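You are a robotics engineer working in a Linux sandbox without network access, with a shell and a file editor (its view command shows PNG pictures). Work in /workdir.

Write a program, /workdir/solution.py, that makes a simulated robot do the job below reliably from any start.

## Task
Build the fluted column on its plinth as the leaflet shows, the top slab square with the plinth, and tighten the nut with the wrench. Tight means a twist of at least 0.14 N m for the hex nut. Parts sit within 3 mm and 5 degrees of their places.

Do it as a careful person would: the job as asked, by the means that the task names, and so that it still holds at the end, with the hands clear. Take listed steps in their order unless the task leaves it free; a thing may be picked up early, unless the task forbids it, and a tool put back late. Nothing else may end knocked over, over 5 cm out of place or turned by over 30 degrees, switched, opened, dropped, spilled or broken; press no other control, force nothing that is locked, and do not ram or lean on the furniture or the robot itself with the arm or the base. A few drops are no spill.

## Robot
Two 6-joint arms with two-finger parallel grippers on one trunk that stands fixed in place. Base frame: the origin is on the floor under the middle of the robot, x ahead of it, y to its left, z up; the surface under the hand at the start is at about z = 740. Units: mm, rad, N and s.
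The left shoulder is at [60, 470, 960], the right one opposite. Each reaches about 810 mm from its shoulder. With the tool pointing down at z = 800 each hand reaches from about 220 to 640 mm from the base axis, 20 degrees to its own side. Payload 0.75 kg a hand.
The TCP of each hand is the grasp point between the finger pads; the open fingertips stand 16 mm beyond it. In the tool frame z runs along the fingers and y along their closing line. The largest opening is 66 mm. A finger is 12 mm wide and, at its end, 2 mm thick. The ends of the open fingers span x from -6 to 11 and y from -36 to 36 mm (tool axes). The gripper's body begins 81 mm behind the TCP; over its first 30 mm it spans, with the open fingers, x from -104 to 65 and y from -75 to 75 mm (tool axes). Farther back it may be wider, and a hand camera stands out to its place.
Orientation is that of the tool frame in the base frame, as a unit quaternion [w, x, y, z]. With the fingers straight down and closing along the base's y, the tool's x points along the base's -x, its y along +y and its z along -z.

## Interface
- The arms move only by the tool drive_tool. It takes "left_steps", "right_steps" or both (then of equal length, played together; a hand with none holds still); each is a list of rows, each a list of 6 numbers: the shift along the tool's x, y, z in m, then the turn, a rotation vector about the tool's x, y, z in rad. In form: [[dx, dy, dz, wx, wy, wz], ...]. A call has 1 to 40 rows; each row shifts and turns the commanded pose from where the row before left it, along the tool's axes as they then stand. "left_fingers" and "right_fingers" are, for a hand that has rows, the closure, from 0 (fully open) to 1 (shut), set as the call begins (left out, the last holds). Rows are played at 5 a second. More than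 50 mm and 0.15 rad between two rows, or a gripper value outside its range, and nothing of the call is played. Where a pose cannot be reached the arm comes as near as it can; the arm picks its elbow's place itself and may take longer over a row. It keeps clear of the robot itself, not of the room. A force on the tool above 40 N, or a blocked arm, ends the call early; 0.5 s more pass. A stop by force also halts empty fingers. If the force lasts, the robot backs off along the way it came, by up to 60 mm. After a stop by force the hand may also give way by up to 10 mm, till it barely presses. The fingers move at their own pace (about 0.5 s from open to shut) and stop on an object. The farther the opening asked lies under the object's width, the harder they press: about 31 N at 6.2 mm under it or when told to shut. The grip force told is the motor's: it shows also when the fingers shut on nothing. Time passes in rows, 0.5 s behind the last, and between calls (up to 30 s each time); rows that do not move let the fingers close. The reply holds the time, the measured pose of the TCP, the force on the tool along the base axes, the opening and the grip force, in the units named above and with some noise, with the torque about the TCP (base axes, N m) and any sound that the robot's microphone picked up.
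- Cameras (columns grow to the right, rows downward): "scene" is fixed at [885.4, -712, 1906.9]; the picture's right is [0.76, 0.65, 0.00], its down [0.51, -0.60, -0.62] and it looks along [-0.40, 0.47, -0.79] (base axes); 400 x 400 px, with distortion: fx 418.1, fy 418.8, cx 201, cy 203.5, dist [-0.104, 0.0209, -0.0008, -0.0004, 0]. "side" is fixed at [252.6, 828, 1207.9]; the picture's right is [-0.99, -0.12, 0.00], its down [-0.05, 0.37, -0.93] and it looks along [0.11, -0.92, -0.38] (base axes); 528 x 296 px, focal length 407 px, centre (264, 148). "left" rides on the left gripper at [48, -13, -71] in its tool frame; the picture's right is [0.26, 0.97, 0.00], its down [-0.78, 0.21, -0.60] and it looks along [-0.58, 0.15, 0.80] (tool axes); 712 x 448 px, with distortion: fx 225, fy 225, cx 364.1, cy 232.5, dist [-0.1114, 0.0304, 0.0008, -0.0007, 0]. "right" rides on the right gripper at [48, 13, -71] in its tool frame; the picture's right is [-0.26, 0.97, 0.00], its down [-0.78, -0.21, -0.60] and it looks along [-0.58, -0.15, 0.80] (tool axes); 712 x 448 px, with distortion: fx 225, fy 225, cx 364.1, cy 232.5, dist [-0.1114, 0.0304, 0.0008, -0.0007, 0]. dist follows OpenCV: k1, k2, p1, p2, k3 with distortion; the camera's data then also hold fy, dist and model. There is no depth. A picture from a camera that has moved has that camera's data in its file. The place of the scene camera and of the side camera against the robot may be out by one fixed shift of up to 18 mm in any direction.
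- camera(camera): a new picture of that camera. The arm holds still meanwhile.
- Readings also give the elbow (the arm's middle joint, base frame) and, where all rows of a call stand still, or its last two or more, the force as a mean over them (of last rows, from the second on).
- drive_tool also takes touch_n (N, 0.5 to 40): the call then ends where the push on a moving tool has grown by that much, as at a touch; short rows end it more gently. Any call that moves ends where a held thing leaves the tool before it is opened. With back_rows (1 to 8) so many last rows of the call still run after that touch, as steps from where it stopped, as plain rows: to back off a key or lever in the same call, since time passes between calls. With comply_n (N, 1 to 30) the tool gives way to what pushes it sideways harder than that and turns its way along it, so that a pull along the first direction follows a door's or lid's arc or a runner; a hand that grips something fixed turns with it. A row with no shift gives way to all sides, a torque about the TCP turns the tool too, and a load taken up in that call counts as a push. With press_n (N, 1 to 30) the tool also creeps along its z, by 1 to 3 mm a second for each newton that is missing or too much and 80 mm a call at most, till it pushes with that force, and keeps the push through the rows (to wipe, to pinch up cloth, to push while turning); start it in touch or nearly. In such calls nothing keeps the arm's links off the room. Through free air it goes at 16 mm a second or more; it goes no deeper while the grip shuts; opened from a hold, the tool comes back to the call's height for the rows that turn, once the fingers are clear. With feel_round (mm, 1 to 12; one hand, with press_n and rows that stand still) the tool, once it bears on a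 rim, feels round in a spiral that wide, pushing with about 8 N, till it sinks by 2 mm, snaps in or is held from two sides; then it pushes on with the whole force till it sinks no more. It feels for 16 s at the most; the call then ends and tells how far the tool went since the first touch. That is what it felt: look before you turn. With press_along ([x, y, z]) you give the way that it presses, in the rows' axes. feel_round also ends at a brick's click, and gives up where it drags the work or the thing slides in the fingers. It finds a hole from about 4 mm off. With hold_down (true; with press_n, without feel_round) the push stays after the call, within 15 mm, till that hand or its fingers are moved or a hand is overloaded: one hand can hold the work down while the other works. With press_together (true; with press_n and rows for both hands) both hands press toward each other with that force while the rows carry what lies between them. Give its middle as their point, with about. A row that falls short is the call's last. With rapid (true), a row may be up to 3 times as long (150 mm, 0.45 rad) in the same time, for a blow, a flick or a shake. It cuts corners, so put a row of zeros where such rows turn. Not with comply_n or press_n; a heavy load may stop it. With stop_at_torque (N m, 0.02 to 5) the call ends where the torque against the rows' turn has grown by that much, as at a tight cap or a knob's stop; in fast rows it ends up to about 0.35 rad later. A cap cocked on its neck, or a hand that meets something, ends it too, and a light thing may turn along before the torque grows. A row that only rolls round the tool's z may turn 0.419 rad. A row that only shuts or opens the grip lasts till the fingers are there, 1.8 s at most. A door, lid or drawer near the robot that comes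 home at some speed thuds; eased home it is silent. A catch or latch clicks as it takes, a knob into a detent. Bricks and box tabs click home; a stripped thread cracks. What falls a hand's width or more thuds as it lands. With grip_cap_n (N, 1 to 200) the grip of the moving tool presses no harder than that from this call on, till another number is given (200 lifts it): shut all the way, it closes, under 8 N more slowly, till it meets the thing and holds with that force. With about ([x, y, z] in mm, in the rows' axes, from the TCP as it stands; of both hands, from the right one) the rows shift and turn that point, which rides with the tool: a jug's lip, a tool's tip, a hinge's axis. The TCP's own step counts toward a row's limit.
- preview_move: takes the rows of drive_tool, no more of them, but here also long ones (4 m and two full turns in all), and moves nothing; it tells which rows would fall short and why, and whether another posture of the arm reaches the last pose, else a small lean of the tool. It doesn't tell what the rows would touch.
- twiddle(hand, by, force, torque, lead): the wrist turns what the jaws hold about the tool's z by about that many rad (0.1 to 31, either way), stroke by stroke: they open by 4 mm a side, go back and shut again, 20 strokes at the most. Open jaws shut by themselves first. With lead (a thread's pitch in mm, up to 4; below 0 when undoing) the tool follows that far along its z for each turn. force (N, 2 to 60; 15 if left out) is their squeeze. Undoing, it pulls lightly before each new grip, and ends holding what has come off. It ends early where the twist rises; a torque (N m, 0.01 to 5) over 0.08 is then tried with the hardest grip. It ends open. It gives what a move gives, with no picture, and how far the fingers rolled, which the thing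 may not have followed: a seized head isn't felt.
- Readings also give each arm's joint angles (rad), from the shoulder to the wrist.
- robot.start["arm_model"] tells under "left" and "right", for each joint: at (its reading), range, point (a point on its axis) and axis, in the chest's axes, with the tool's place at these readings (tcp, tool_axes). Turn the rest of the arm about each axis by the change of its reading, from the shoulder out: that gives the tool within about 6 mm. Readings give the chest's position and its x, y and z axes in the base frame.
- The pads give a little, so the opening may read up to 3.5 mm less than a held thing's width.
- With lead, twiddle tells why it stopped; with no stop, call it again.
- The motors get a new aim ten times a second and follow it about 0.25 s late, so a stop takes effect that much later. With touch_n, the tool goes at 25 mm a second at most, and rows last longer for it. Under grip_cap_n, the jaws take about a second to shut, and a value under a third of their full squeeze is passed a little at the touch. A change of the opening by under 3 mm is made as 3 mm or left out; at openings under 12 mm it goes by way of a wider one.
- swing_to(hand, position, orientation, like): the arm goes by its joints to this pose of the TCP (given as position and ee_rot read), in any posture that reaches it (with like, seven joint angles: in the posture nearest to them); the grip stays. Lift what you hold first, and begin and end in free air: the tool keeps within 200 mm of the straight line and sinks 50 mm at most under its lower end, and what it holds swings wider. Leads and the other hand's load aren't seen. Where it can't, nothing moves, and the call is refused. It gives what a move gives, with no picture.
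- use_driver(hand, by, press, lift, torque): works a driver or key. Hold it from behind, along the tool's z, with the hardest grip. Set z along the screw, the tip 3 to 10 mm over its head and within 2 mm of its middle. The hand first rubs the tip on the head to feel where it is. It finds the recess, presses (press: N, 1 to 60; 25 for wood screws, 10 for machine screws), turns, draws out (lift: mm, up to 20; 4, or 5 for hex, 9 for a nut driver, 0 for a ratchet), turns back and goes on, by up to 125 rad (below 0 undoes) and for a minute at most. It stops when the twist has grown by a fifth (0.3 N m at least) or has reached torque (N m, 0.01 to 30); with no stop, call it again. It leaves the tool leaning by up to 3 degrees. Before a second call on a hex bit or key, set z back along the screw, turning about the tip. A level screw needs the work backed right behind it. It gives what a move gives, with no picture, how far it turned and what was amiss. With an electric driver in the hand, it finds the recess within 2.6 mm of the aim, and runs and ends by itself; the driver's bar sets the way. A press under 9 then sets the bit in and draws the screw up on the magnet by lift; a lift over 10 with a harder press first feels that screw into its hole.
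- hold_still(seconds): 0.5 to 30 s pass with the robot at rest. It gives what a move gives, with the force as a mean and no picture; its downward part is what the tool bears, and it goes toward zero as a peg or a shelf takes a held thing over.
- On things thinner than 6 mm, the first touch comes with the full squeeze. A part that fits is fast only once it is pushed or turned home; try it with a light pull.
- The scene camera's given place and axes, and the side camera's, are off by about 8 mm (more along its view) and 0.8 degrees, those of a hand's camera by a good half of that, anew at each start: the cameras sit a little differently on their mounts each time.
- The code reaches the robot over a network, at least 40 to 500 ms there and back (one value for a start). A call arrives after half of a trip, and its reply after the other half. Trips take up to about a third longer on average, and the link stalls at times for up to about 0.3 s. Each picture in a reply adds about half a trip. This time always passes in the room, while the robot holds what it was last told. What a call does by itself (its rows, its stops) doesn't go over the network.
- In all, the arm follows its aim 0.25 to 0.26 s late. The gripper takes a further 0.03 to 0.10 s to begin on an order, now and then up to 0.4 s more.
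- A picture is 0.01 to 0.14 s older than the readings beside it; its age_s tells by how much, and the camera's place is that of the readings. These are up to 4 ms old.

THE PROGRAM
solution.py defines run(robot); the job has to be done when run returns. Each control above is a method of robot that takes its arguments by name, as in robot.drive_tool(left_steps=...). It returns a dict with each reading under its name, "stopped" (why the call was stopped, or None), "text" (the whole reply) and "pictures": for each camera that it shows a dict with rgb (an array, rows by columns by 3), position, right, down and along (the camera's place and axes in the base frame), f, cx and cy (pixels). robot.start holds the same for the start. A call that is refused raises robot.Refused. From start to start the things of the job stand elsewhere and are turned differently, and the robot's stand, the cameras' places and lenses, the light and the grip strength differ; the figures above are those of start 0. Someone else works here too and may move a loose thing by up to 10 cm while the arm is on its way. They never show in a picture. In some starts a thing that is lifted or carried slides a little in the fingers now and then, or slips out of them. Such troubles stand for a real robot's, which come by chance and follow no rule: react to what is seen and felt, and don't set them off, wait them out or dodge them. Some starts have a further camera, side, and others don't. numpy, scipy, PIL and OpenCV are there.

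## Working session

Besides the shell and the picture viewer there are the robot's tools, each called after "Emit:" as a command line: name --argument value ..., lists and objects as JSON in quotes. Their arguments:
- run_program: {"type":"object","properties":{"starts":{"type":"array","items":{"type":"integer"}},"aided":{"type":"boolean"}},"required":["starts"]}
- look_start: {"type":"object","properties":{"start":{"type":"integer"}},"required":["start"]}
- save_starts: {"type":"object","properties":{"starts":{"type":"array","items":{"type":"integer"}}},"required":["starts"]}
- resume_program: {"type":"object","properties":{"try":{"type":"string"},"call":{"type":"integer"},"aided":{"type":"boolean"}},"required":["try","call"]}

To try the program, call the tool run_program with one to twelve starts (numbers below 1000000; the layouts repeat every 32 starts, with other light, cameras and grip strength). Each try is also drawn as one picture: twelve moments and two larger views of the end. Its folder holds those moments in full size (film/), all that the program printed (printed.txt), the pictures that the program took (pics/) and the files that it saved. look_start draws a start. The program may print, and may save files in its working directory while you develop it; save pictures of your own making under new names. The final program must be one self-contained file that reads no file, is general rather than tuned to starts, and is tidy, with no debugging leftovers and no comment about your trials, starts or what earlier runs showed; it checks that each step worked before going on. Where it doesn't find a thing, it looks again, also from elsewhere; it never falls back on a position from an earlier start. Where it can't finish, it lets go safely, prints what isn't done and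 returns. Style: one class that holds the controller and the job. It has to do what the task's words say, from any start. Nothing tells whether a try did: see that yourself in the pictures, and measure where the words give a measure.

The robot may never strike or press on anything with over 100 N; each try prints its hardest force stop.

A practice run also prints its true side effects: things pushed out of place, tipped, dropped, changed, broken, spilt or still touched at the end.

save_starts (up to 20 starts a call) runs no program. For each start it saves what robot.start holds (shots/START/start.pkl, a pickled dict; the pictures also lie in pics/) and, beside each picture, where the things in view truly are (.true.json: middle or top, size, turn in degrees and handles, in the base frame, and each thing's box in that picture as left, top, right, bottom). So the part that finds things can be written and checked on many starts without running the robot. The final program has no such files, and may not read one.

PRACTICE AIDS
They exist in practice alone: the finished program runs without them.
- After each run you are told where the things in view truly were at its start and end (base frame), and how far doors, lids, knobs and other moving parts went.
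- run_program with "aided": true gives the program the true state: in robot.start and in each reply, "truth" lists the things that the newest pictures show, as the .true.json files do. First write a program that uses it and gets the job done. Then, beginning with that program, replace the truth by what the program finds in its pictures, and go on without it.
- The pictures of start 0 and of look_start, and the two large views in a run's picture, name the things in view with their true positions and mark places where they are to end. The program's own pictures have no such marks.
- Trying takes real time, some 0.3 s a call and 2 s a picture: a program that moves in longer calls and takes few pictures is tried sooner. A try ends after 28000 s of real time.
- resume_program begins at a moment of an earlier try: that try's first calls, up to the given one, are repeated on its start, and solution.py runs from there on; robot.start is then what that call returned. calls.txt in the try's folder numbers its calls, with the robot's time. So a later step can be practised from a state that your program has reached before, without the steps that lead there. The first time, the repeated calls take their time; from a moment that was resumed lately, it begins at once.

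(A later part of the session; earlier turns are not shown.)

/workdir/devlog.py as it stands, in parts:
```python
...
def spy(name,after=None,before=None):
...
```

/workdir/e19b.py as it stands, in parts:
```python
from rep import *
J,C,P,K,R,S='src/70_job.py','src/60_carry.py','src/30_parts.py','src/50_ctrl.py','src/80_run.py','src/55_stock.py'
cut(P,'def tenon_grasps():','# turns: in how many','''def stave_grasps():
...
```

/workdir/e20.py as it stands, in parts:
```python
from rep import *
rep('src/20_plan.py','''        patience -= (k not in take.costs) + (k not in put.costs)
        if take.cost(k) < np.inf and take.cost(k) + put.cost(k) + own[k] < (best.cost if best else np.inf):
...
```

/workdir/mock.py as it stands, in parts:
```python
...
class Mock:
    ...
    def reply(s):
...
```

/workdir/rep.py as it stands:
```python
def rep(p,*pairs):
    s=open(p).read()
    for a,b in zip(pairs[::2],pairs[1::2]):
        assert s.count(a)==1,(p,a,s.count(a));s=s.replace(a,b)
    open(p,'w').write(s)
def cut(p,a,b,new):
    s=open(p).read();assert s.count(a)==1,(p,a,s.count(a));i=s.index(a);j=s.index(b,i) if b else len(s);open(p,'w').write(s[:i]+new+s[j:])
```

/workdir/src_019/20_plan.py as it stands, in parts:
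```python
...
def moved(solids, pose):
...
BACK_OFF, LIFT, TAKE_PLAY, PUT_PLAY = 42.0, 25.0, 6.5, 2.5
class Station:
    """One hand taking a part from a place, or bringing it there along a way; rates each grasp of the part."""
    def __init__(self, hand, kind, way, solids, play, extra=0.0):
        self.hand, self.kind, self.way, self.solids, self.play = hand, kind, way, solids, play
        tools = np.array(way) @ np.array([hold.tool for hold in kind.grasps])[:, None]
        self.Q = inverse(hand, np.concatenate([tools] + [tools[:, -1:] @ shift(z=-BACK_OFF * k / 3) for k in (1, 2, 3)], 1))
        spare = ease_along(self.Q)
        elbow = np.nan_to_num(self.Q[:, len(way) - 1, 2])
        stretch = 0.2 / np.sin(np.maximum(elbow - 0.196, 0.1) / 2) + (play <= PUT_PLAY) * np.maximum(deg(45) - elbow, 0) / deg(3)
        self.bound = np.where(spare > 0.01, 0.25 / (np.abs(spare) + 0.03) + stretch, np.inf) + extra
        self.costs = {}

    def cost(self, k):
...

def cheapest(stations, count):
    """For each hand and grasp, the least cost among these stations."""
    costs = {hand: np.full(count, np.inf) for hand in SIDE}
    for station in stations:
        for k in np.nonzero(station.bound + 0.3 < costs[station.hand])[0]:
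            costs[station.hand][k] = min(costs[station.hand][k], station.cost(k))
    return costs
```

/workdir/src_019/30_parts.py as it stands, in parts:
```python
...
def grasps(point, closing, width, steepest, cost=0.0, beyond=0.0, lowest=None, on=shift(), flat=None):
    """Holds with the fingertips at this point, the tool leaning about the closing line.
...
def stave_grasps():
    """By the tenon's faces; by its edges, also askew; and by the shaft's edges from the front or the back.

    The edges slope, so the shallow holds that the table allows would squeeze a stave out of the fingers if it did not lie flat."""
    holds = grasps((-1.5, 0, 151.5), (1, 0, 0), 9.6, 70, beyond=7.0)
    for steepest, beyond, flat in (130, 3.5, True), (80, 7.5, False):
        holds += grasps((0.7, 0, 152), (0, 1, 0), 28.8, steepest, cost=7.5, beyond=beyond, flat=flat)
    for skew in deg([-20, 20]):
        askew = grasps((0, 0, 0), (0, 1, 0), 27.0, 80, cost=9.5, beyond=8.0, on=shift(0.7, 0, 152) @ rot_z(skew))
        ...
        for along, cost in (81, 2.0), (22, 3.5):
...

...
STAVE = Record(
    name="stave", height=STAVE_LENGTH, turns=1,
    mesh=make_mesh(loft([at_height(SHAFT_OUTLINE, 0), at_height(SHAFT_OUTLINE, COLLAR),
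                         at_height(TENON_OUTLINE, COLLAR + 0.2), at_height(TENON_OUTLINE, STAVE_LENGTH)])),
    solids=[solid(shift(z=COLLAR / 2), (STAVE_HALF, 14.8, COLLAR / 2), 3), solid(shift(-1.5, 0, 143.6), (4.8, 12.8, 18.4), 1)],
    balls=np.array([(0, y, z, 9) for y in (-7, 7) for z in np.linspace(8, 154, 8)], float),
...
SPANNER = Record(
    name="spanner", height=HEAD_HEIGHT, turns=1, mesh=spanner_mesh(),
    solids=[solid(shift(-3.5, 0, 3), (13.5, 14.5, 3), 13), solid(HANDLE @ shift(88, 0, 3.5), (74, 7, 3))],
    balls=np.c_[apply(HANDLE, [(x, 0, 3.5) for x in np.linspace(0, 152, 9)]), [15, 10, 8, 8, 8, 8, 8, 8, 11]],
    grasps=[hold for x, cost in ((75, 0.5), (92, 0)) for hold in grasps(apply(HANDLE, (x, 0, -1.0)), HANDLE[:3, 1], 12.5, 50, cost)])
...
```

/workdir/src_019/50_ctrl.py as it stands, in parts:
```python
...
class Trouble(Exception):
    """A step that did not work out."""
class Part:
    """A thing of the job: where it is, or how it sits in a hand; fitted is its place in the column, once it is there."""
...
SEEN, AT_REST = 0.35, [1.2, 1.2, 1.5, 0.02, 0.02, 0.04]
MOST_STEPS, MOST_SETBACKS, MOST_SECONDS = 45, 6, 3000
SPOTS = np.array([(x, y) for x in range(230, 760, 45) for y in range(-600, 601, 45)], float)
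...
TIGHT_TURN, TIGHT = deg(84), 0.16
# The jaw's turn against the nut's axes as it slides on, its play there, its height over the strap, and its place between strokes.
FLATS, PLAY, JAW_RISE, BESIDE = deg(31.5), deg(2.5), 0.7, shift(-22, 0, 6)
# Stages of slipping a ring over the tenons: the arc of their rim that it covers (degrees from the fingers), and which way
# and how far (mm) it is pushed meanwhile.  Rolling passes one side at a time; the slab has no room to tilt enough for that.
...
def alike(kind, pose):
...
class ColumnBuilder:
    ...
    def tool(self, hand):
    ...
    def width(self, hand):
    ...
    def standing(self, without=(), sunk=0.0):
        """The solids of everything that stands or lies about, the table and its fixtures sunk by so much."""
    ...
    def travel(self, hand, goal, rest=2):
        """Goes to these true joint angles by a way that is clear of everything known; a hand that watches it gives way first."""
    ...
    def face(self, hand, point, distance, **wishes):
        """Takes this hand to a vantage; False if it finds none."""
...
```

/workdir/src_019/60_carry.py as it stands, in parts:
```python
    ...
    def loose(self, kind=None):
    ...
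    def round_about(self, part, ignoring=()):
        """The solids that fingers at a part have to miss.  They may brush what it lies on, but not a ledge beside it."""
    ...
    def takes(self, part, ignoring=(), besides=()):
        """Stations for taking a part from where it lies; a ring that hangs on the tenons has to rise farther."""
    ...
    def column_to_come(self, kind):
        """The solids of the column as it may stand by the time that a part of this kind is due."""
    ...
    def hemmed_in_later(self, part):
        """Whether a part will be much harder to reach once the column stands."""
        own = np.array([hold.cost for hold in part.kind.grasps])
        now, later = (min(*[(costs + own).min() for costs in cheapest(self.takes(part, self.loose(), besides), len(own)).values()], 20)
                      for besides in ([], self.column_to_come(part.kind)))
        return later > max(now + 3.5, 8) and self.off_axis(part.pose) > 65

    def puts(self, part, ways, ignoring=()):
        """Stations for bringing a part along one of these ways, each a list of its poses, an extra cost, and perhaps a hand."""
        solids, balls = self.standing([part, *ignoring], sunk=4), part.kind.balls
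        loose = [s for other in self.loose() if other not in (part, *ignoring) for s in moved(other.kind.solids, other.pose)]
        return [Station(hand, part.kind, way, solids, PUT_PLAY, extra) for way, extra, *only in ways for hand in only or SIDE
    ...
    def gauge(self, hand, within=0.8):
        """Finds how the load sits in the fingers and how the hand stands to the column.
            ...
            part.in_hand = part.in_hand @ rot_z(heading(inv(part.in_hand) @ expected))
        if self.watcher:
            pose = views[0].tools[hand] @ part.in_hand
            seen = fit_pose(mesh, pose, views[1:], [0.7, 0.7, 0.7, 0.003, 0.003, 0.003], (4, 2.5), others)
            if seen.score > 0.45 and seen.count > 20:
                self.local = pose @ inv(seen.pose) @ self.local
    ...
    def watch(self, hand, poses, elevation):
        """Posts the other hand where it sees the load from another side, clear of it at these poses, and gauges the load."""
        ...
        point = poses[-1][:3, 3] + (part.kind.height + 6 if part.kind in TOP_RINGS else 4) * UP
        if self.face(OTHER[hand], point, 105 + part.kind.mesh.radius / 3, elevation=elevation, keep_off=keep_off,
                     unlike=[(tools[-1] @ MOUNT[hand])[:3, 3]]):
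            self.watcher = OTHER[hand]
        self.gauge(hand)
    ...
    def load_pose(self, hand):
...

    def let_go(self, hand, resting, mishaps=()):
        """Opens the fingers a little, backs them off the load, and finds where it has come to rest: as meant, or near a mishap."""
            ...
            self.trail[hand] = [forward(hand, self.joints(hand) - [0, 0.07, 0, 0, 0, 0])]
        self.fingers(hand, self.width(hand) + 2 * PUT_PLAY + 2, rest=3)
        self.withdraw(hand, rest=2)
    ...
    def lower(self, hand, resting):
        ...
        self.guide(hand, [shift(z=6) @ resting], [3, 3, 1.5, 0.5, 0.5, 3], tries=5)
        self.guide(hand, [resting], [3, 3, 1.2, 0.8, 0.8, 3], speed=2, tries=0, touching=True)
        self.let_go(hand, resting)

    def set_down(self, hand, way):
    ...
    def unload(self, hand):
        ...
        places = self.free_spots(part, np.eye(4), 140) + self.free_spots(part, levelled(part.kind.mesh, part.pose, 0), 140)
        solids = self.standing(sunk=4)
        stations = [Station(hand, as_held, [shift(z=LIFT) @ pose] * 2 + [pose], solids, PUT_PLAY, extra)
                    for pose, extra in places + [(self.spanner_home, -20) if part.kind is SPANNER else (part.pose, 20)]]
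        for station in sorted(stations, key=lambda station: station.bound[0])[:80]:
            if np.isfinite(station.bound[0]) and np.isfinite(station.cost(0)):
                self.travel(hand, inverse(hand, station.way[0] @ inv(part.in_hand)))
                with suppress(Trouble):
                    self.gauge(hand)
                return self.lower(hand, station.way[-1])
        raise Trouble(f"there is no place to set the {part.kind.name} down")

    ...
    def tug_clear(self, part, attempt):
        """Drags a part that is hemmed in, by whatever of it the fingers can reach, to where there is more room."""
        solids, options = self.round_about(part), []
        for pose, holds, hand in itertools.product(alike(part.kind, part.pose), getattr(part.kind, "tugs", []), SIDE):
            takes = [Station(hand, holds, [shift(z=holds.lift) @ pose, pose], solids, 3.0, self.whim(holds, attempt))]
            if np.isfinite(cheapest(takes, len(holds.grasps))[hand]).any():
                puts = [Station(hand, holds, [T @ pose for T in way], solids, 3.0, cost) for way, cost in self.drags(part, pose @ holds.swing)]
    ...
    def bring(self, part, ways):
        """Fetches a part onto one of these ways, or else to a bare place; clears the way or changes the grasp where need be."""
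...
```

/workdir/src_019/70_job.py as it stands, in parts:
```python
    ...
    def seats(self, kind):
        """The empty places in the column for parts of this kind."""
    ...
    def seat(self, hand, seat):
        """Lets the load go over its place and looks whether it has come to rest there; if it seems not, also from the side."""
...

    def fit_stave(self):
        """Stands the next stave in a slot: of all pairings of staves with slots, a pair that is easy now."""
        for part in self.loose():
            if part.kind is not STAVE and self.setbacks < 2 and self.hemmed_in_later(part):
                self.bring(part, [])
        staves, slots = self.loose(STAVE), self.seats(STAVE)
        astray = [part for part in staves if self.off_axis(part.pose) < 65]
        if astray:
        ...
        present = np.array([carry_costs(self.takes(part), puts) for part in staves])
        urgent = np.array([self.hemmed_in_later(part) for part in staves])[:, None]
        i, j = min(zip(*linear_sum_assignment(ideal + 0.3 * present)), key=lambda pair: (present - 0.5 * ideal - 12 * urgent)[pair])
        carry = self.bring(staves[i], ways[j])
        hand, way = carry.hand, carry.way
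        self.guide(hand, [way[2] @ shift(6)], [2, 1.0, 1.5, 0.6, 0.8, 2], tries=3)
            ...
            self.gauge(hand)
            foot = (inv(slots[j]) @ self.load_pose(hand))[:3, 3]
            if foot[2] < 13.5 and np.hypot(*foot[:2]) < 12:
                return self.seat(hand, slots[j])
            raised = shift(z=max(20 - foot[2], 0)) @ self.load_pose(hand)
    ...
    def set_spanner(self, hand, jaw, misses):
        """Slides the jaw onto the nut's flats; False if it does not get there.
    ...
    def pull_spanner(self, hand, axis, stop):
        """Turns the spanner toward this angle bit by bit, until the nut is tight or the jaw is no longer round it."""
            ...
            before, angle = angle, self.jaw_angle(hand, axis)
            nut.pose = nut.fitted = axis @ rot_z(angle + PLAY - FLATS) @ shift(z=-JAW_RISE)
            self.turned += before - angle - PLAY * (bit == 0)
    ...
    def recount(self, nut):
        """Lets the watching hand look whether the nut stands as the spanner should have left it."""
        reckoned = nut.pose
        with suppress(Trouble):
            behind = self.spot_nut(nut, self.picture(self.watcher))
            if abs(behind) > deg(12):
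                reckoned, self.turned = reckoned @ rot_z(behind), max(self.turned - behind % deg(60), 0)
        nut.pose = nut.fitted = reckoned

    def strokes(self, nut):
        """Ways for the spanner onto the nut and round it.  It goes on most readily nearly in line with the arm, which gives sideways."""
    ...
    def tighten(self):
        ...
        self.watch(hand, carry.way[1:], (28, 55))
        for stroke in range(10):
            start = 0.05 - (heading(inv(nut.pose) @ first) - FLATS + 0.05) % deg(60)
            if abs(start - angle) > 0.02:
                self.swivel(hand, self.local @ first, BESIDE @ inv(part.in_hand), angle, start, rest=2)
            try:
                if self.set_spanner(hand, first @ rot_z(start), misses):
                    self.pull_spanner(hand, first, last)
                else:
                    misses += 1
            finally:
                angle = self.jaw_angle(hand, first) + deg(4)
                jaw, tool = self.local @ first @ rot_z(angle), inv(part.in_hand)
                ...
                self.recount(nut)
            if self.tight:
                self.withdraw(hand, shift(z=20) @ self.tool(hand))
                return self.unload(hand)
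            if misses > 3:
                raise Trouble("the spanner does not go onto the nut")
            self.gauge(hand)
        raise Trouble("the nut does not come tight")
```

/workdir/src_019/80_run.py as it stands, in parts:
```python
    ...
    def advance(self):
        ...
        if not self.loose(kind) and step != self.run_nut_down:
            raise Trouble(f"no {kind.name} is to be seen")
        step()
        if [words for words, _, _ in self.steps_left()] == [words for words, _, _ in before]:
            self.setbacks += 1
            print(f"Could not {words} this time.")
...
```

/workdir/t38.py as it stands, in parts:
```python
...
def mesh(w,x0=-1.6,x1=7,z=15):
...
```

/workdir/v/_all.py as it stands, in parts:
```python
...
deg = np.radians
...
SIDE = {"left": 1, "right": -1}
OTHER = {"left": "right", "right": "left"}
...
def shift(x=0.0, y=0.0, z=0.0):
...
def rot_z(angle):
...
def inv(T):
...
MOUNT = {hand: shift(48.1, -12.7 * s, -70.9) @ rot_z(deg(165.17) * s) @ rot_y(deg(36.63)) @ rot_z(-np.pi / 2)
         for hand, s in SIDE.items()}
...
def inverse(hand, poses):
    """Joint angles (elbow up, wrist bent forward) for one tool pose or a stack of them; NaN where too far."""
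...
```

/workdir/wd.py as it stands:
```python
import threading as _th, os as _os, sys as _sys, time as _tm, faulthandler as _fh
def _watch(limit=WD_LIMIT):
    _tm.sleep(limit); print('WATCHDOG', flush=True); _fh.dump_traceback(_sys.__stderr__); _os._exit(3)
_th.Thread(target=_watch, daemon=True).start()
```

```bash
cd /workdir && grep -n "watcher" src/50_ctrl.py src/55_stock.py && grep -n "let_go\|recount\|'watch'" devlog.py mock.py t65.py x19.py && cat mk.sh && sed -n '/def vantage/,/def face/p' src/50_ctrl.py && cat > p20.py <<'EOF'
from rep import *
rep('src/30_parts.py', '''    holds = grasps((-1.5, 0, 151.5), (1, 0, 0), 9.6, 70, beyond=7.0)
''', '''    holds = grasps((-1.5, 0, 151.5), (1, 0, 0), 9.6, 70, beyond=7.0) + grasps((-1.5, 0, 152), (1, 0, 0), 9.6, 70, cost=0.7)
''')
rep('src/20_plan.py', '''        elbow = np.nan_to_num(self.Q[:, len(way) - 1, 2])
        stretch = 0.2 / np.sin(np.maximum(elbow - 0.196, 0.1) / 2) + (play <= PUT_PLAY) * np.maximum(deg(45) - elbow, 0) / deg(3)
''', '''        elbow = np.nan_to_num(self.Q[:, :len(way), 2])
        stretch = 0.2 / np.sin(np.maximum(elbow[:, -1] - 0.196, 0.1) / 2)
        if play <= PUT_PLAY:
            stretch += np.maximum(deg(45) - elbow[:, -1], deg(33) - elbow.min(1)).clip(0) / deg(3)
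''')
rep('src/20_plan.py', '''def cheapest(stations, count):''', '''def least_cost(stations, most=20.0):
    """The cost of the best grasp at any of these stations, up to a limit."""
    for station in stations:
        own = np.array([hold.cost for hold in station.kind.grasps])
        for k in np.argsort(station.bound + own):
            if station.bound[k] + own[k] + 0.3 < most:
                most = min(most, station.cost(k) + own[k])
    return most


def cheapest(stations, count):''')
rep('src/60_carry.py', '''        own = np.array([hold.cost for hold in part.kind.grasps])
        now, later = (min(*[(costs + own).min() for costs in cheapest(self.takes(part, self.loose(), besides), len(own)).values()], 20)
                      for besides in ([], self.column_to_come(part.kind)))
''', '''        now, later = (least_cost(self.takes(part, self.loose(), besides)) for besides in ([], self.column_to_come(part.kind)))
''')
rep('src/60_carry.py', '''    def puts(self, part, ways, ignoring=()):''', '''    def puts(self, part, ways, ignoring=(), besides=()):''')
rep('src/60_carry.py', '''        solids, balls = self.standing([part, *ignoring], sunk=4), part.kind.balls
''', '''        solids, balls = self.standing([part, *ignoring], sunk=4) + list(besides), part.kind.balls
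''')
rep('src/70_job.py', '''        """Stands the next stave in a slot: of all pairings of staves with slots, a pair that is easy now."""
        for part in self.loose():
            if part.kind is not STAVE and self.setbacks < 2 and self.hemmed_in_later(part):
                self.bring(part, [])
        staves, slots = self.loose(STAVE), self.seats(STAVE)
''', '''        """Of all pairings of staves with slots, a pair that is easy now or will be hard later: the stave, the slot and the ways there."""
        staves, slots = self.loose(STAVE), self.seats(STAVE)
''')
rep('src/70_job.py', '''    def fit_stave(self):
        """Of all''', '''    def next_stave(self):
        """Of all''')
rep('src/70_job.py', '''        urgent = np.array([self.hemmed_in_later(part) for part in staves])[:, None]
        i, j = min(zip(*linear_sum_assignment(ideal + 0.3 * present)), key=lambda pair: (present - 0.5 * ideal - 12 * urgent)[pair])
        carry = self.bring(staves[i], ways[j])
''', '''        neighbours = [[s for other in slots if other is not slot for s in moved(STAVE.solids, other)] for slot in slots]
        harder = np.array([least_cost(self.puts(Part(STAVE, None), way, besides=besides)) - least_cost(stations)
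                           for way, besides, stations in zip(ways, neighbours, puts)])
        urgency = np.add.outer([12 * self.hemmed_in_later(part) for part in staves], np.clip(2 * harder - 4, 0, 12))
        i, j = min(zip(*linear_sum_assignment(ideal + 0.3 * present)), key=lambda pair: (present - 0.5 * ideal - urgency)[pair])
        return staves[i], slots[j], ways[j]

    def fit_stave(self):
        """Stands a stave in a slot, after moving out what the column would hem in."""
        for part in self.loose():
            if part.kind is not STAVE and self.setbacks < 2 and self.hemmed_in_later(part):
                self.bring(part, [])
        stave, slot, ways = self.next_stave()
        carry = self.bring(stave, ways)
''')
rep('src/70_job.py', '''(inv(slots[j]) @ self.load_pose(hand))''', '''(inv(slot) @ self.load_pose(hand))''')
rep('src/70_job.py', '''return self.seat(hand, slots[j])''', '''return self.seat(hand, slot)''')
rep('src/60_carry.py', '''        solids, options = self.round_about(part), []
        for pose, holds, hand in itertools.product(alike(part.kind, part.pose), getattr(part.kind, "tugs", []), SIDE):
''', '''        solids, options = self.round_about(part), []
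        tugs = [] if part.kind is STAVE and part.pose[2, 2] > 0.7 else getattr(part.kind, "tugs", [])
        for pose, holds, hand in itertools.product(alike(part.kind, part.pose), tugs, SIDE):
''')
rep('src/60_carry.py', '''        """Drags a part that is hemmed in,''', '''        """Drags a lying part that is hemmed in,''')
rep('src/70_job.py', '''rot_z(angle + PLAY - FLATS) @ shift(z=-JAW_RISE)''', '''rot_z(angle + TRAILING - FLATS) @ shift(z=-JAW_RISE)''')
rep('src/50_ctrl.py', '''# The jaw's turn against the nut's axes as it slides on, its play there, its height over the strap, and its place between strokes.
FLATS, PLAY, JAW_RISE, BESIDE = deg(31.5), deg(2.5), 0.7, shift(-22, 0, 6)
''', '''# The jaw's turn against the nut's axes as it slides on, its play there, and how far the nut trails it in a stroke.
FLATS, PLAY, TRAILING = deg(31.5), deg(2.5), deg(6)
# The jaw's height over the strap, and its place between strokes.
JAW_RISE, BESIDE = 0.7, shift(-22, 0, 6)
''')
rep('src/70_job.py', '''        """Lets the watching hand look whether the nut stands as the spanner should have left it."""
''', '''        """Lets the watching hand look how the nut is turned; where that is near to what was reckoned, the two are averaged."""
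''')
rep('src/70_job.py', '''            if abs(behind) > deg(12):
                reckoned, self.turned = reckoned @ rot_z(behind), max(self.turned - behind % deg(60), 0)
''', '''            reckoned = reckoned @ rot_z(behind if abs(behind) > deg(18) else behind / 2)
            if abs(behind) > deg(12):
                self.turned = max(self.turned - behind % deg(60), 0)
''')
rep('src/70_job.py', '''        for stroke in range(10):
            start =''', '''        for stroke in range(10):
            if self.watcher:
                self.recount(nut)
            self.gauge(hand)
            start =''')
rep('src/70_job.py', '''            try:
                if self.set_spanner(hand, first @ rot_z(start), misses):
                    self.pull_spanner(hand, first, last)
                else:
                    misses += 1
''', '''            try:
                seated = self.set_spanner(hand, first @ rot_z(start), misses)
                if seated:
                    self.pull_spanner(hand, first, last)
''')
rep('src/70_job.py', '''            if self.watcher:
                self.recount(nut)
            if self.tight:
''', '''            if self.tight:
''')
rep('src/70_job.py', '''            if misses > 3:
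                raise Trouble("the spanner does not go onto the nut")
            self.gauge(hand)
''', '''            misses += not seated
            if misses > 3:
                raise Trouble("the spanner does not go onto the nut")
            if not seated:
                self.watch(hand, carry.way[1:], (35, 60))
''')
rep('src/60_carry.py', '''        if self.face(OTHER[hand], point, 105 + part.kind.mesh.radius / 3, elevation=elevation, keep_off=keep_off,
                     unlike=[(tools[-1] @ MOUNT[hand])[:3, 3]]):
''', '''        eyes = [tools[-1] @ MOUNT[hand]] + [self.tool(other) @ MOUNT[other] for other in SIDE if other == self.watcher]
        if self.face(OTHER[hand], point, 105 + part.kind.mesh.radius / 3, elevation=elevation, keep_off=keep_off,
                     unlike=[eye[:3, 3] for eye in eyes]):
''')
rep('src/60_carry.py', '''    def let_go(self, hand, resting, mishaps=()):''', '''    def let_go(self, hand, resting, mishaps=(), play=PUT_PLAY):''')
rep('src/60_carry.py', '''self.width(hand) + 2 * PUT_PLAY + 2, rest=3)''', '''self.width(hand) + 2 * play + 2, rest=3)''')
rep('src/60_carry.py', '''speed=2, tries=0, touching=True)
        self.let_go(hand, resting)
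''', '''speed=2, tries=0, touching=True)
        self.let_go(hand, resting, play=TAKE_PLAY)
''')
rep('src/60_carry.py', '''        solids = self.standing(sunk=4)
        stations = [Station(hand, as_held, [shift(z=LIFT) @ pose] * 2 + [pose], solids, PUT_PLAY, extra)
                    for pose, extra in places + [(self.spanner_home, -20) if part.kind is SPANNER else (part.pose, 20)]]
        for station in sorted(stations, key=lambda station: station.bound[0])[:80]:
            if np.isfinite(station.bound[0]) and np.isfinite(station.cost(0)):
                self.travel(hand, inverse(hand, station.way[0] @ inv(part.in_hand)))
                with suppress(Trouble):
                    self.gauge(hand)
                return self.lower(hand, station.way[-1])
''', '''        places.append((self.spanner_home, -20) if part.kind is SPANNER else (part.pose, 20))
        solids = self.standing(sunk=4)
        for rise in 0, 10:
            stations = [Station(hand, as_held, [shift(z=LIFT) @ pose] * 2 + [shift(z=rise) @ pose], solids, PUT_PLAY, extra)
                        for pose, extra in places]
            for station in sorted(stations, key=lambda station: station.bound[0])[:80]:
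                if np.isfinite(station.bound[0]) and np.isfinite(station.cost(0)):
                    self.travel(hand, inverse(hand, station.way[0] @ inv(part.in_hand)))
                    with suppress(Trouble):
                        self.gauge(hand)
                    return self.lower(hand, station.way[-1])
''')
EOF
python3 p20.py && sed -n '/def fingers/,/^$/p;/def travel/,/^$/p;/def park/,/^$/p' src/50_ctrl.py
```

```text
src/50_ctrl.py:110:        self.survey = self.plinth = self.spanner_home = self.watcher = None
src/50_ctrl.py:233:        watcher, self.watcher = self.watcher, None
src/50_ctrl.py:234:        if watcher == OTHER[hand]:
src/50_ctrl.py:235:            self.park(watcher)
devlog.py:96:    spy('watch',_w)
devlog.py:100:    spy('on_flats',lambda b,o,pre,h,ax,*a:_f(b,o,pre,h,ax));spy('recount',lambda b,o,pre,p:'turned %.0f tight %s strap %s'%(np.degrees(b.turned),b.tight,tr(b,STRAP)))
devlog.py:102:    spy('let_go',lambda b,o,pre,h,P,*a:'off %s %s'%(six(inv(P)@pre.pose).round(1),true_rel(b,pre)),lambda b,h,*a:b.held[h])
#!/bin/bash
# mk.sh "starts A" "starts B" : two dry runs side by side, from the neck ring on unless ALL=1
timeout 560 python3 t65.py $1 > v/m1.txt 2>&1 &
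sleep 3; timeout 560 python3 t65.py $2 > v/m2.txt 2>&1; wait
if [ -n "$ALL" ]; then cat v/m1.txt v/m2.txt | cut -c1-${W:-420}; else cat v/m1.txt v/m2.txt | sed -E 's/^([0-9]+ \[[^]]*\]).*\| NR/\1 NR/; s/\[The column is built and its nut is tight.\]/OK/' | cut -c1-${W:-330}; fi
    def vantage(self, hand, point, distance, elevation=(20, 60), keep_off=(), unlike=()):
        """Joint angles from which this hand's camera sees the point well; None if there are none.

        keep_off: solids to stay clear of besides those in the room; unlike: eyes whose directions add little."""
        count, s = 1500, SIDE[hand]
        axes = turns(2, self.rng.uniform(0, 2 * np.pi, count)) @ turns(1, deg(90 + self.rng.uniform(*elevation, count)))
        sight = axes[:, :, 2]
        eyes = point - sight * distance * self.rng.uniform(0.9, 1.6, (count, 1))
        poses = np.tile(np.eye(4), (count, 1, 1))
        poses[:, :3, :3] = (axes @ turns(2, self.rng.uniform(-np.pi, np.pi, count)) @ turns(1, deg(17.0) * np.ones(count))
                            @ turns(0, self.rng.uniform(-0.3, 0.3, count) + 0.08 * s))
        poses[:, :3, 3] = eyes - poses[:, :3, :3] @ MOUNT[hand][:3, 3]
        Q = inverse(hand, poses)
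        spare = ease(Q)
        cost = (np.where(spare > 0.08, 0.1 / (np.abs(spare) + 0.01), np.inf) + 1.5 * np.linalg.norm(eyes - point, axis=1) / distance
                + np.nan_to_num(np.abs(Q - self.joints(hand))) @ JOINT_LEVERS / 1500)
        for eye in unlike:
            cost += 3 * np.maximum(sight @ unit(point - eye), 0) ** 4
        best = np.argsort(cost)[:250]
        best = best[np.isfinite(cost[best])]
        if not len(best):
            return None
        room = self.room(hand)
        room.solids += list(keep_off)
        lines = point - sight[best, None] * np.linspace(24, distance * 0.8, 16)[:, None]
        cost = (cost[best] + np.where(room.clearance(Q[best], 31) > 30, 0, np.inf)
                + 3 * (clearances(lines, 0.0, room.solids, 5).min(1) < 3))
        return Q[best[cost.argmin()]] if np.isfinite(cost.min()) else None

    def face(self, hand, point, distance, **wishes):
    def travel(self, hand, goal, rest=2):
        """Goes to these true joint angles by a way that is clear of everything known; a hand that watches it gives way first."""
        watcher, self.watcher = self.watcher, None
        if watcher == OTHER[hand]:
            self.park(watcher)
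        if np.isnan(goal).any():
            raise Trouble(f"the {hand} arm cannot reach that far")
        for margin in 28, 36, 18, 10:
            if self.adrift[hand]:
                self.anchor(hand)
            room = self.room(hand)
            waypoints = room.path(self.joints(hand), goal, self.rng, margin)
            path = self.timed(hand, waypoints, room) if waypoints else None
            if path and self.allowed(hand, path):
                self.trail[hand] = []
                return self.track(hand, path, rest)
        raise Trouble(f"the {hand} arm found no way")

    def park(self, hand):
        if np.abs(self.joints(hand) - posture(hand, *PARK)).max() > 0.1:
            self.travel(hand, posture(hand, *PARK), rest=0)

    def fingers(self, hand, width, rest=1, **options):
        """Opens or shuts the fingers to this width; 0 grips."""
        self.play(hand, [], rest, **{hand + "_fingers": float(np.clip(1 - width / OPEN, 0, 1))}, **options)
```

```bash
cd /workdir && python3 - <<'EOF'
from rep import *
rep('devlog.py', "spy('let_go',lambda b,o,pre,h,P,*a:", "spy('let_go',lambda b,o,pre,h,P,*a,**k:")
rep('devlog.py', "lambda b,h,*a:b.held[h])", "lambda b,h,*a,**k:b.held[h])")
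EOF
cat build.py; ALL=1 W=520 ./mk.sh "4 6 29 31" "11 18 19 0"
```

```text
import glob,sys
def source(): return ''.join(open(f).read() for f in sorted(glob.glob('/workdir/src/[1-9]*.py')))
if __name__=='__main__':
    # build.py final | build.py devmain.py [limit]
    if sys.argv[1]=='final': s=source()
    else: s='WD_LIMIT=%s\n'%(sys.argv[2] if len(sys.argv)>2 else 1500)+"import os\nos.environ['OPENBLAS_NUM_THREADS']='1'\n"+open('wd.py').read()+source()+open('devlog.py').read()+open(sys.argv[1]).read()
    compile(s,'solution.py','exec');open('solution.py','w').write(s);print(len(s.splitlines()),'lines')
4 [558. -64.] BRr-30(5.0) *lB-60(22.4) rA-70(5.6) rA-60(3.5) rA-40(3.5) lA-50(4.6) lA-50(5.5) rA-50(6.4) lA-70(8.2) *rM-20(10.9) rA-30(3.7) | NRr-40(4.4) <179,30,66> FRr-40(4.0) <191,43,117> SLr-40(4.2) <184,27,82> STr-50(3.8) <170,30,131> NUr-30(6.8) <175,19,126> sweep 60 lean -40 SP*r-20(8.8) SPr-30(4.5) <169,33,165> (+32>-22:52) (+44>+8:85) SPr-20(3.2) [The column is built and its nut is tight.] calls 465 t 810 cpu 24
6 [515. -10.] BRr-30(5.0) rK-80(14.5) lA-40(2.9) lA-40(3.4) lA-40(3.8) lA-30(5.3) *lB-70(24.3) lA-70(9.8) *lM+20(12.5) rA-30(3.9) *lB+40(20.2) rA-30(3.9) | NRr-40(4.6) <163,25,122> ST*r-20(6.2) FRr-40(4.1) <193,35,133> SLr-40(3.4) <192,35,84> STr-50(3.6) <168,36,154> NUr-40(5.8) <172,19,178> sweep 60 lean -40 SPl-30(5.2) <148,34,83> (-2>-32:27) (+34>-29:88) [The column is built and its nut is tight.] calls 468 t 783 cpu 20
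29 [515.  40.] BRr+30(8.5) *rA-70(10.8) rA-40(3.2) lA-30(2.8) lA-30(2.8) lA-30(3.1) lA-30(3.0) lA-50(5.7) lA-50(5.8) rA-50(6.2) | NRr-50(10.3) <162,35,132> FRr-50(10.4) <174,29,124> SLr-50(4.6) <170,35,90> STl-50(6.8) <164,36,133> NUl-30(9.0) <170,30,91> sweep 60 lean -50 SPl-20(4.8) <145,44,79> (-5>-35:27) (+31>-32:88) [The column is built and its nut is tight.] calls 412 t 678 cpu 24
31 [465.  40.] BRr-30(5.0) ST*r+20(4.8) lA-30(2.7) lA-20(2.7) lA-20(2.8) lA+10(3.4) lA-40(4.7) lA-50(4.9) *lM+20(12.9) rA-30(4.6) *lM+20(12.2) rA-30(4.2) | NRr-40(4.3) <180,42,125> FRr-40(3.9) <173,28,128> SLr-40(3.4) <179,34,148> STr+40(3.7) <160,28,172> NUl-20(7.8) <174,37,91> sweep 120 lean -40 SPl-10(4.6) <160,47,91> (-2>-32:28) (+34>-29:88) [The column is built and its nut is tight.] calls 452 t 766 cpu 21
11 [465.  40.] *rM-20(8.5) BRr-30(5.0) lA-30(2.7) lA+20(2.7) lA+20(2.8) rA-30(3.2) lA-40(3.3) lA-20(3.5) *lM-30(11.6) lA-40(4.2) *lM-10(11.9) *lM+20(11.5) rA-40(4.1) | NRr-40(4.4) <182,40,126> FRr-40(3.7) <187,47,123> SLr-40(3.4) <192,35,132> STr-50(18.4) TUG[585. -41. 124.]>[ 551. -124.  124.] STr-40(11.5) TUG[ 551. -124.  124.]>[ 508. -146.   74.] STr-50(3.6) <164,36,145> NUl-20(6.7) <181,39,101> sweep 120 lean -40 SPl-10(4.6) <165,30,67> (-2>-32:28) (+34>-29:88) [The column is built and its nut is tight.] calls 
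18 [465.  40.] BRr-30(5.1) lA-30(3.3) lA+20(2.7) lA-20(2.8) lA-20(2.9) lA-40(4.7) lA-50(5.1) lA-20(6.7) *lA-70(11.8) rA-30(3.9) | NRr-40(4.3) <172,34,116> FRr-40(3.8) <178,42,122> SLr-40(3.6) <177,37,143> STr-50(3.5) <166,35,127> NUl-30(3.8) <193,16,59> sweep 120 lean -40 SPl-10(4.6) <169,49,70> (-2>-32:28) (+34>-29:88) [The column is built and its nut is tight.] calls 410 t 670 cpu 15
19 [515. -10.] BRr-30(5.0) lA-40(2.9) lA-40(4.0) lA+30(4.3) rM-30(4.8) lA-30(5.3) lA-70(10.0) *lM+20(13.5) rA-30(4.5) *lM-30(15.4) rA-30(4.5) | NRr-40(4.7) <165,27,139> FRr-40(4.2) <217,40,121> SLr-40(3.3) <183,38,93> STl-50(7.1) <173,38,119> NUr-30(13.3) TUG[390. -12. -91.]>[372. -30. -91.] NUr-40(5.3) <169,21,140> sweep 60 lean -40 SPl-30(5.2) <143,51,72> (-2>-32:28) (+34>-29:88) [The column is built and its nut is tight.] calls 453 t 756 cpu 24
0 [414.  -7.] BRr-30(4.8) lA-30(2.7) lA-30(2.8) lA+10(3.4) lA-20(3.8) rA-40(4.9) lA-60(7.8) lA-50(5.7) rA-70(12.3) | NRr-30(3.5) <180,34,149> FRr-30(2.9) <194,41,154> SLr-30(2.8) <192,37,129> STl-50(3.0) <161,38,176> NUr-20(6.5) <162,36,176> sweep 120 lean -40 SPl-10(4.5) <153,31,125> (+5>-40:42) (+26>-22:88) [The column is built and its nut is tight.] calls 401 t 666 cpu 22
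```

```bash
cd /workdir && sed -n 60,330p src/50_ctrl.py
```

```text
def propped(kind, pose):
    """The twins of a level pose; for a stave also poses with one end up, in which its outline may lie elsewhere along it."""
    poses = twins(kind, pose)
    if kind is STAVE:
        poses += [twin @ shift(z=along) @ rot_y(0.18 * np.sign(-twin[2, 0])) for twin in poses for along in (-30, 0, 30)]
    return poses


def dipped(kind, start, stop, toward=0, push=0, steepest=15):
    """A top ring's pose from the middle of the tenons' tops, tilted so that it covers their rim between two angles (degrees)."""
    low, hinge = rot_z(deg(start + stop) / 2 - np.pi), -kind.inner * np.cos(deg(stop - start) / 2)
    room = TENON_TOP - SEATS[kind.name][0][2, 3] - 2
    tilt = min(deg(steepest), np.arcsin(room / max(kind.outer + hinge, room)))
    return shift(*circle(push, 1, deg(toward))[0]) @ low @ shift(hinge) @ rot_y(-tilt) @ shift(-hinge) @ inv(low)


def dipping(kind, mirrored=False):
    """The poses through which a top ring goes over the tenons, the first of them clear above."""
    poses = [dipped(kind, *((360 - stop, 360 - start, -toward, push) if mirrored else (start, stop, toward, push)))
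             for start, stop, toward, push in (STRAIGHT if kind is SLAB else ROLLING)]
    return [shift(z=4 - apply(poses[0], kind.mesh.points)[:, 2].min()) @ poses[0]] + poses


def rows_along(start, poses):
    """Rows through these poses, and where they end.  The robot reads four decimals, so each row mends the last."""
    rows = []
    for T in poses:
        rows.append(np.round(pose_twist(inv(start) @ T) / ROW_UNITS, 4).tolist())
        start = start @ twist_pose(rows[-1] * ROW_UNITS)
    return rows, start


class ColumnBuilder:
    """Moves the two arms, looks through their cameras and builds the column."""

    def __init__(self, robot):
        self.robot = robot
        self.reply = robot.start
        self.rng = np.random.default_rng(0)
        self.errors = {hand: np.zeros(len(ERROR_PRIOR)) for hand in SIDE}
        STAND.update(NOMINAL)
        self.command = {hand: self.read_joints(hand) for hand in SIDE}
        self.aim = {hand: forward(hand, self.command[hand]) for hand in SIDE}
        self.adrift = {hand: True for hand in SIDE}
        self.lag = {hand: np.zeros((2, 6)) for hand in SIDE}
        self.rising = {hand: np.zeros(6, bool) for hand in SIDE}
        self.held = {hand: None for hand in SIDE}
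        self.trail = {hand: [] for hand in SIDE}
        self.setbacks, self.calibrated, self.in_doubt = 0, False, True
        self.parts, self.lost, self.fixtures, self.table = [], [], [Part(UNSEEN, np.eye(4))], TABLE
        self.survey = self.plinth = self.spanner_home = self.watcher = None
        self.local = np.eye(4)
        self.snug, self.turned, self.twist, self.tight = False, 0.0, 0.0, False

    # ------------------------------------------------------------ readings

    def read_joints(self, hand):
        """The motors' angles, from the joint readings and the finer reading of the tool's pose."""
        q = np.delete(np.array(self.reply[hand + "_joint angles"], float), 2)
        w, x, y, z = self.reply[hand + "_ee_rot"]
        T = forward(hand, q, NOMINAL[hand])
        miss = np.r_[self.reply[hand + "_position"] - T[:3, 3],
                     (Rotation.from_quat([x, y, z, w]) * Rotation.from_matrix(T[:3, :3].T)).as_rotvec()]
        weight = np.array([10, 10, 10, 1500, 1500, 1500.0])
        J = jacobian(hand, q) * weight[:, None]
        return q + np.linalg.solve(J.T @ J + 1200.0 ** 2 * np.eye(6), J.T @ (miss * weight))

    def joints(self, hand):
        return self.read_joints(hand) + self.errors[hand][:6]

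    def tool(self, hand):
        return forward(hand, self.joints(hand))

    def width(self, hand):
        return float(self.reply[hand + "_width"])

    # ------------------------------------------------------------ motion

    def rest_error(self, hand, q, rising):
        """Where a joint comes to rest against its command, after rising or falling to q."""
        forearm = np.sin(q[1] + q[2])
        lever = 0.42 * np.sin(q[1] + 0.196) + 0.3 * forearm
        down = deg([0.12, 4.83 * lever - 0.13, 0.86 * forearm, 0.27, 0.26, 0.14]) + self.lag[hand][0]
        up = deg([-0.2, 1.37 * lever - 0.48, 0.48 * forearm - 0.44, -0.21, -0.16, -0.22]) + self.lag[hand][1]
        return np.where(rising, up, down)

    def play(self, hand, commands, rest=0, **options):
        """Plays commanded joint angles, in shorter rows where they lie far apart, then so many rows of rest."""
        poses = []
        for last, q in zip([self.command[hand], *commands], commands):
            length, angle = gap(forward(hand, last), forward(hand, q))
            count = int(max(length / 46, angle / 0.14, np.abs(q - last).max() / 0.3)) + 1
            poses += [forward(hand, step) for step in np.linspace(last, q, count + 1)[1:]]
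        rows, self.aim[hand] = rows_along(self.aim[hand], poses)
        rows += [STILL] * rest
        for first in range(0, len(rows), 40):
            try:
                self.reply = self.robot.drive_tool(**{hand + "_steps": rows[first:first + 40]}, **options)
                hitch = self.reply["stopped"] or next((key for key in self.reply if "out of reach" in key), None)
            except self.robot.Refused as refusal:
                hitch = str(refusal)
            if hitch:
                self.command[hand], self.adrift[hand] = self.read_joints(hand), True
                raise Trouble(f"the {hand} arm was stopped: {hitch}")
        if len(commands):
            self.command[hand] = commands[-1]

    def commands_for(self, hand, path):
        """Commands under which the joints, with their friction, pass through these true angles."""
        commands, last, command = [], self.joints(hand), self.command[hand]
        rising, moved = self.rising[hand].copy(), np.zeros(6, bool)
        for q in path:
            going = np.abs(q - last) > np.where(moved & (rising == (q > last)), 1e-9, SMALLEST_STEP / 2)
            rising, moved, last = np.where(going, q > last, rising), moved | going, np.where(going, q, last)
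            command = np.where(going, q - self.errors[hand][:6] - self.rest_error(hand, q, rising), command)
            commands.append(np.clip(command, JOINT_LOW + 0.01, JOINT_HIGH - 0.01))
        return commands, rising, moved

    def track(self, hand, path, rest=0, learn=True, **options):
        """Moves through true joint angles, one a row, and learns how far the joints lag."""
        if self.adrift[hand]:
            self.anchor(hand)
        commands, rising, moved = self.commands_for(hand, path)
        self.rising[hand] = rising
        self.play(hand, commands, rest, **options)
        if learn:
            miss = np.clip(self.joints(hand) - path[-1], -deg(0.8), deg(0.8))
            self.lag[hand][rising.astype(int), np.arange(6)] += 0.35 * miss * moved
            self.lag[hand] = np.clip(self.lag[hand], -MOST_LAG, MOST_LAG)

    def timed(self, hand, waypoints, room):
        """Joint angles a row apart along the waypoints: slow at each corner and where room is scarce."""
        path = []
        for a, b in zip(waypoints, waypoints[1:]):
            shares = np.linspace(0, 1, int(np.abs(b - a) @ JOINT_LEVERS / 8) + 3)
            Q = a + (b - a) * shares[:, None]
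            points = body_points(hand, Q, room.balls)[0]
            stride = np.linalg.norm(np.diff(points, axis=0), axis=2).max(1)
            along = np.cumsum(stride) - stride / 2
            R = batch_frames(hand, Q)[2]
            angle = np.linalg.norm(np.diff(R, axis=0), axis=(1, 2)) / np.sqrt(2)
            speed = np.minimum(np.clip(room.clearance(Q)[1:] * 1.1, 12, 44), 5 + 3.2 * np.sqrt(np.minimum(along, stride.sum() - along)))
            clock = np.r_[0, np.cumsum(np.maximum(stride / speed, angle / 0.13) + 1e-6)]
            path += [a + (b - a) * share for share in np.interp(np.linspace(0, clock[-1], int(clock[-1]) + 2)[1:], clock, shares)]
        return path

    def standing(self, without=(), sunk=0.0):
        """The solids of everything that stands or lies about, the table and its fixtures sunk by so much."""
        return (moved([TABLE_TOP], shift(z=self.table - sunk)) + [ROBOT_STAND]
                + [s for part in self.fixtures for s in moved(part.kind.solids, shift(z=-sunk) @ part.pose)]
                + [s for part in self.resting(without) for s in moved(part.kind.solids, part.pose)])

    def resting(self, without=()):
        return [part for part in self.parts if part not in without and part.in_hand is None]

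    def room(self, hand):
        other, balls = OTHER[hand], hand_balls(hand, self.width(hand))
        solids = self.standing() + arm_solids(other, self.joints(other), self.width(other))
        load, other_load = self.held[hand], self.held[other]
        if load:
            balls = np.vstack([balls, np.c_[apply(load.in_hand, load.kind.balls[:, :3]), load.kind.balls[:, 3]]])
        if other_load:
            solids += moved(other_load.kind.solids, self.tool(other) @ other_load.in_hand)
        return Room(hand, balls, solids)

    def allowed(self, hand, path):
        """Whether the robot itself would follow these true joint angles."""
        picks = path[::-(-len(path) // 38)] + path[-1:]
        rows = rows_along(self.aim[hand], [forward(hand, q) for q in self.commands_for(hand, picks)[0]])[0]
        return "every row is in reach" in self.robot.preview_move(**{hand + "_steps": rows})

    def travel(self, hand, goal, rest=2):
        """Goes to these true joint angles by a way that is clear of everything known; a hand that watches it gives way first."""
        watcher, self.watcher = self.watcher, None
        if watcher == OTHER[hand]:
            self.park(watcher)
        if np.isnan(goal).any():
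            raise Trouble(f"the {hand} arm cannot reach that far")
        for margin in 28, 36, 18, 10:
            if self.adrift[hand]:
                self.anchor(hand)
            room = self.room(hand)
            waypoints = room.path(self.joints(hand), goal, self.rng, margin)
            path = self.timed(hand, waypoints, room) if waypoints else None
            if path and self.allowed(hand, path):
                self.trail[hand] = []
                return self.track(hand, path, rest)
        raise Trouble(f"the {hand} arm found no way")

    def park(self, hand):
        if np.abs(self.joints(hand) - posture(hand, *PARK)).max() > 0.1:
            self.travel(hand, posture(hand, *PARK), rest=0)

    def slide(self, hand, *poses, speed=8.0, rest=0, **options):
        """Moves the tool straight from pose to pose, speed mm a row, and notes the way back."""
        way = [self.tool(hand)]
        self.trail[hand] = self.trail[hand] + way + list(poses[:-1])
        for T in poses:
            length, angle = gap(way[-1], T)
            count = int(max(length / speed, angle / (0.012 * speed))) + 1
            shares = np.linspace(0, 1, count + 1)[1:]
            if count > 2:
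                shares = np.r_[shares[:-1], 1 - 0.35 / count, 1]
            way += [between(way[-1], T, share) for share in shares]
        path = inverse(hand, np.array(way))
        if np.isnan(path).any() or np.abs(np.diff(path, axis=0)).max() > 1.5:
            raise Trouble(f"the {hand} arm cannot reach that far")
        self.track(hand, list(path[1:]), rest, **options)

    def withdraw(self, hand, *poses, speed=7.0, rest=0):
        """Leaves a narrow place through these poses, or else by the way that the tool came."""
        way_out = list(poses) or self.trail[hand][::-1]
        try:
            if way_out:
                self.slide(hand, *way_out, speed=speed, rest=rest)
        finally:
            self.trail[hand] = way_out[-1:]
        self.trail[hand] = []

    def swivel(self, hand, axis, tool, start, stop, sink=0.0, step=deg(6.5), rest=1, **options):
        """Turns the tool, given in the axes of a pose, about that pose's z from one angle to another."""
        count = int(abs(stop - start) / step) + 1
        shares = np.r_[np.linspace(0, 1, count + 1)[1:-1], 1 - 0.35 / count, 1]
        path = inverse(hand, np.array([axis @ shift(z=-sink * s) @ rot_z(start + (stop - start) * s) @ tool for s in shares]))
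        if np.isnan(path).any():
            raise Trouble(f"the {hand} arm cannot turn that far")
        self.track(hand, list(path), rest, learn=False, **options)

    def settle(self, hand, T, focus, allowed, tries=10, learn=True):
        """Nudges single joints until a frame on the tool is where tool pose T has it; returns what is still amiss.

        allowed: how far (mm, degrees) it may be off along and about its own axes."""
        weight = 1 / np.r_[allowed[:3], deg(allowed[3:])]
        for attempt in range(tries + 1):
            q = self.joints(hand)
            now = forward(hand, q) @ focus
            miss = pose_twist(inv(now) @ T @ focus)
            if np.linalg.norm(miss * weight) < 1.3 + 0.09 * attempt or attempt == tries:
                return miss
            J = jacobian(hand, q)
            J[:3] += np.cross(J[3:].T, now[:3, 3] - forward(hand, q)[:3, 3]).T
            J, miss = np.vstack([now[:3, :3].T @ J[:3], now[:3, :3].T @ J[3:]]) * weight[:, None], miss * weight
            choices = []
            for chosen in map(np.array, itertools.product([False, True], repeat=6)):
                if chosen.any():
                    part = J[:, chosen]
                    step = np.zeros(6)
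                    step[chosen] = np.linalg.solve(part.T @ part + 1000 * np.eye(chosen.sum()), part.T @ miss)
                    step = np.where(chosen, np.sign(step) * np.maximum(np.abs(step), SMALLEST_STEP), 0)
                    choices.append((((miss - J @ step) ** 2).sum() + ((J * LANDING_SPREAD * chosen) ** 2).sum(), step))
            self.track(hand, [q + min(choices, key=lambda choice: choice[0])[1]], 1, learn)

    def fingers(self, hand, width, rest=1, **options):
        """Opens or shuts the fingers to this width; 0 grips."""
        self.play(hand, [], rest, **{hand + "_fingers": float(np.clip(1 - width / OPEN, 0, 1))}, **options)

    def anchor(self, hand):
        """Swings to where the arm already is, which makes its command known exactly."""
        q = self.read_joints(hand)
        q = q - self.rest_error(hand, q, self.rising[hand]) / 2 - self.rest_error(hand, q, ~self.rising[hand]) / 2
        T = forward(hand, q, NOMINAL[hand])
        x, y, z, w = Rotation.from_matrix(T[:3, :3]).as_quat()
        try:
            self.reply = self.robot.swing_to(hand=hand, position=T[:3, 3].tolist(), orientation=[w, x, y, z],
                                             like=np.insert(q, 2, 0.0).tolist())
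        except self.robot.Refused:
            q = self.read_joints(hand)
        self.command[hand], self.aim[hand], self.adrift[hand] = q, forward(hand, q), False
```

```bash
cd /workdir && python3 - <<'EOF'
from rep import *
rep('src/50_ctrl.py', "MOST_SECONDS = 45, 6, 3000", "MOST_SECONDS = 45, 6, 2800")
rep('src/80_run.py', '''            raise Trouble(f"no {kind.name} is to be seen")
        step()
''', '''            raise Trouble(f"no {kind.name} is to be seen")
        print(f"At {self.reply['t']:.0f} s: {words}.")
        step()
''')
EOF
python3 build.py final && awk 'length>150{print FILENAME": "FNR": "length}' solution.py; grep -n "^\s*#" solution.py | grep -v -- "-----" | cut -c1-200; head -30 solution.py; python3 -m pyflakes solution.py 2>&1 | head; grep -n "open(\|pickle\|print(\|truth\|environ" solution.py; grep -n "^class " solution.py
```

```text
2489 lines
115:# How each shoulder truly stands, once the pictures have told.
312:# Sections of a finger: z, least and greatest x, inner and outer y beyond half the opening.
798:# Level axes of a stave that lies on its back or its front, and how far below its middle the fingertips go then.
882:# turns: in how many ways a part can lie turned about its z and look the same.
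940:# Tightening drags the top of the column round a little, so slab and strap are laid this far ahead.
942:# A part's place on the plinth, and how far off it may seem when it is seated: along x, y and z (mm), tilt and turn (degrees).
957:# Colours, against the table's: how much redder and how much yellower, and by how much each may differ.
960:# For each kind its colour and the steps (degrees) in which it is turned in the search.
964:# The order in which lying things are searched for, and the heights over the table at which they may lie.
1116:# The nut counts as tight once the spanner has turned it this far from finger-tight and this twist (N m) is felt.
1118:# The jaw's turn against the nut's axes as it slides on, its play there, and how far the nut trails it in a stroke.
1120:# The jaw's height over the strap, and its place between strokes.
1122:# Stages of slipping a ring over the tenons: the arc of their rim that it covers (degrees from the fingers), and which way
1123:# and how far (mm) it is pushed meanwhile.  Rolling passes one side at a time; the slab has no room to tilt enough for that.
1130:# Poses of the left hand, mirrored for the right: x, y, z, the way it leans, how far, and its roll (degrees).
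"""Builds the fluted column and tightens its nut.  Units: mm, rad, N; poses are 4 x 4 matrices."""
import functools
import itertools
from contextlib import suppress
from types import SimpleNamespace as Record

import cv2
import numpy as np
from scipy import ndimage
from scipy.optimize import linear_sum_assignment
from scipy.spatial.transform import Rotation

cv2.setNumThreads(1)
deg = np.radians
UP = np.array([0.0, 0.0, 1.0])
SIDE = {"left": 1, "right": -1}
OTHER = {"left": "right", "right": "left"}
TABLE = 740.0


# ---------------------------------------------------------------- poses

def unit(v):
    v = np.asarray(v, float)
    return v / (np.linalg.norm(v, axis=-1, keepdims=True) + 1e-12)


def wrap(angle, period=2 * np.pi):
    return (angle + period / 2) % period - period / 2

python3.13: No module named pyflakes
2463:        print(f"At {self.reply['t']:.0f} s: {words}.")
2467:            print(f"Could not {words} this time.")
2479:                print(f"Looking again, because {trouble}.")
2485:        print("Not done: " + ", ".join(left) + "." if left else "The column is built and its nut is tight.")
188:class View:
416:class Room:
497:class Station:
1018:class Survey:
1099:class Trouble(Exception):
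1103:class Part:
1188:class ColumnBuilder:
```

```bash
cd /workdir && python3 - <<'EOF'
import ast,re,collections
s=open('solution.py').read();t=ast.parse(s)
names=collections.Counter(re.findall(r'[A-Za-z_][A-Za-z_0-9]*',s))
defs=[n.name for n in ast.walk(t) if isinstance(n,(ast.FunctionDef,ast.ClassDef))]
tops=[x.id for n in t.body if isinstance(n,ast.Assign) for tg in n.targets for x in ast.walk(tg) if isinstance(x,ast.Name)]
imps=[(a.asname or a.name).split('.')[0] for n in t.body if isinstance(n,(ast.Import,ast.ImportFrom)) for a in n.names]
print('unused:',[d for d in defs+tops+imps if names[d]<2])
print('whiles:',[(n.lineno,ast.unparse(n.test)) for n in ast.walk(t) if isinstance(n,ast.While)])
EOF
cp -r src src_020; cp solution.py final_020.py
```

```text
unused: []
whiles: [(985, 'len(cells) < count and image.max() > least'), (480, 'attempt % 5 == 0 and k < len(path) - 2'), (2287, 'stalls < 2'), (469, 'node is not None')]
```

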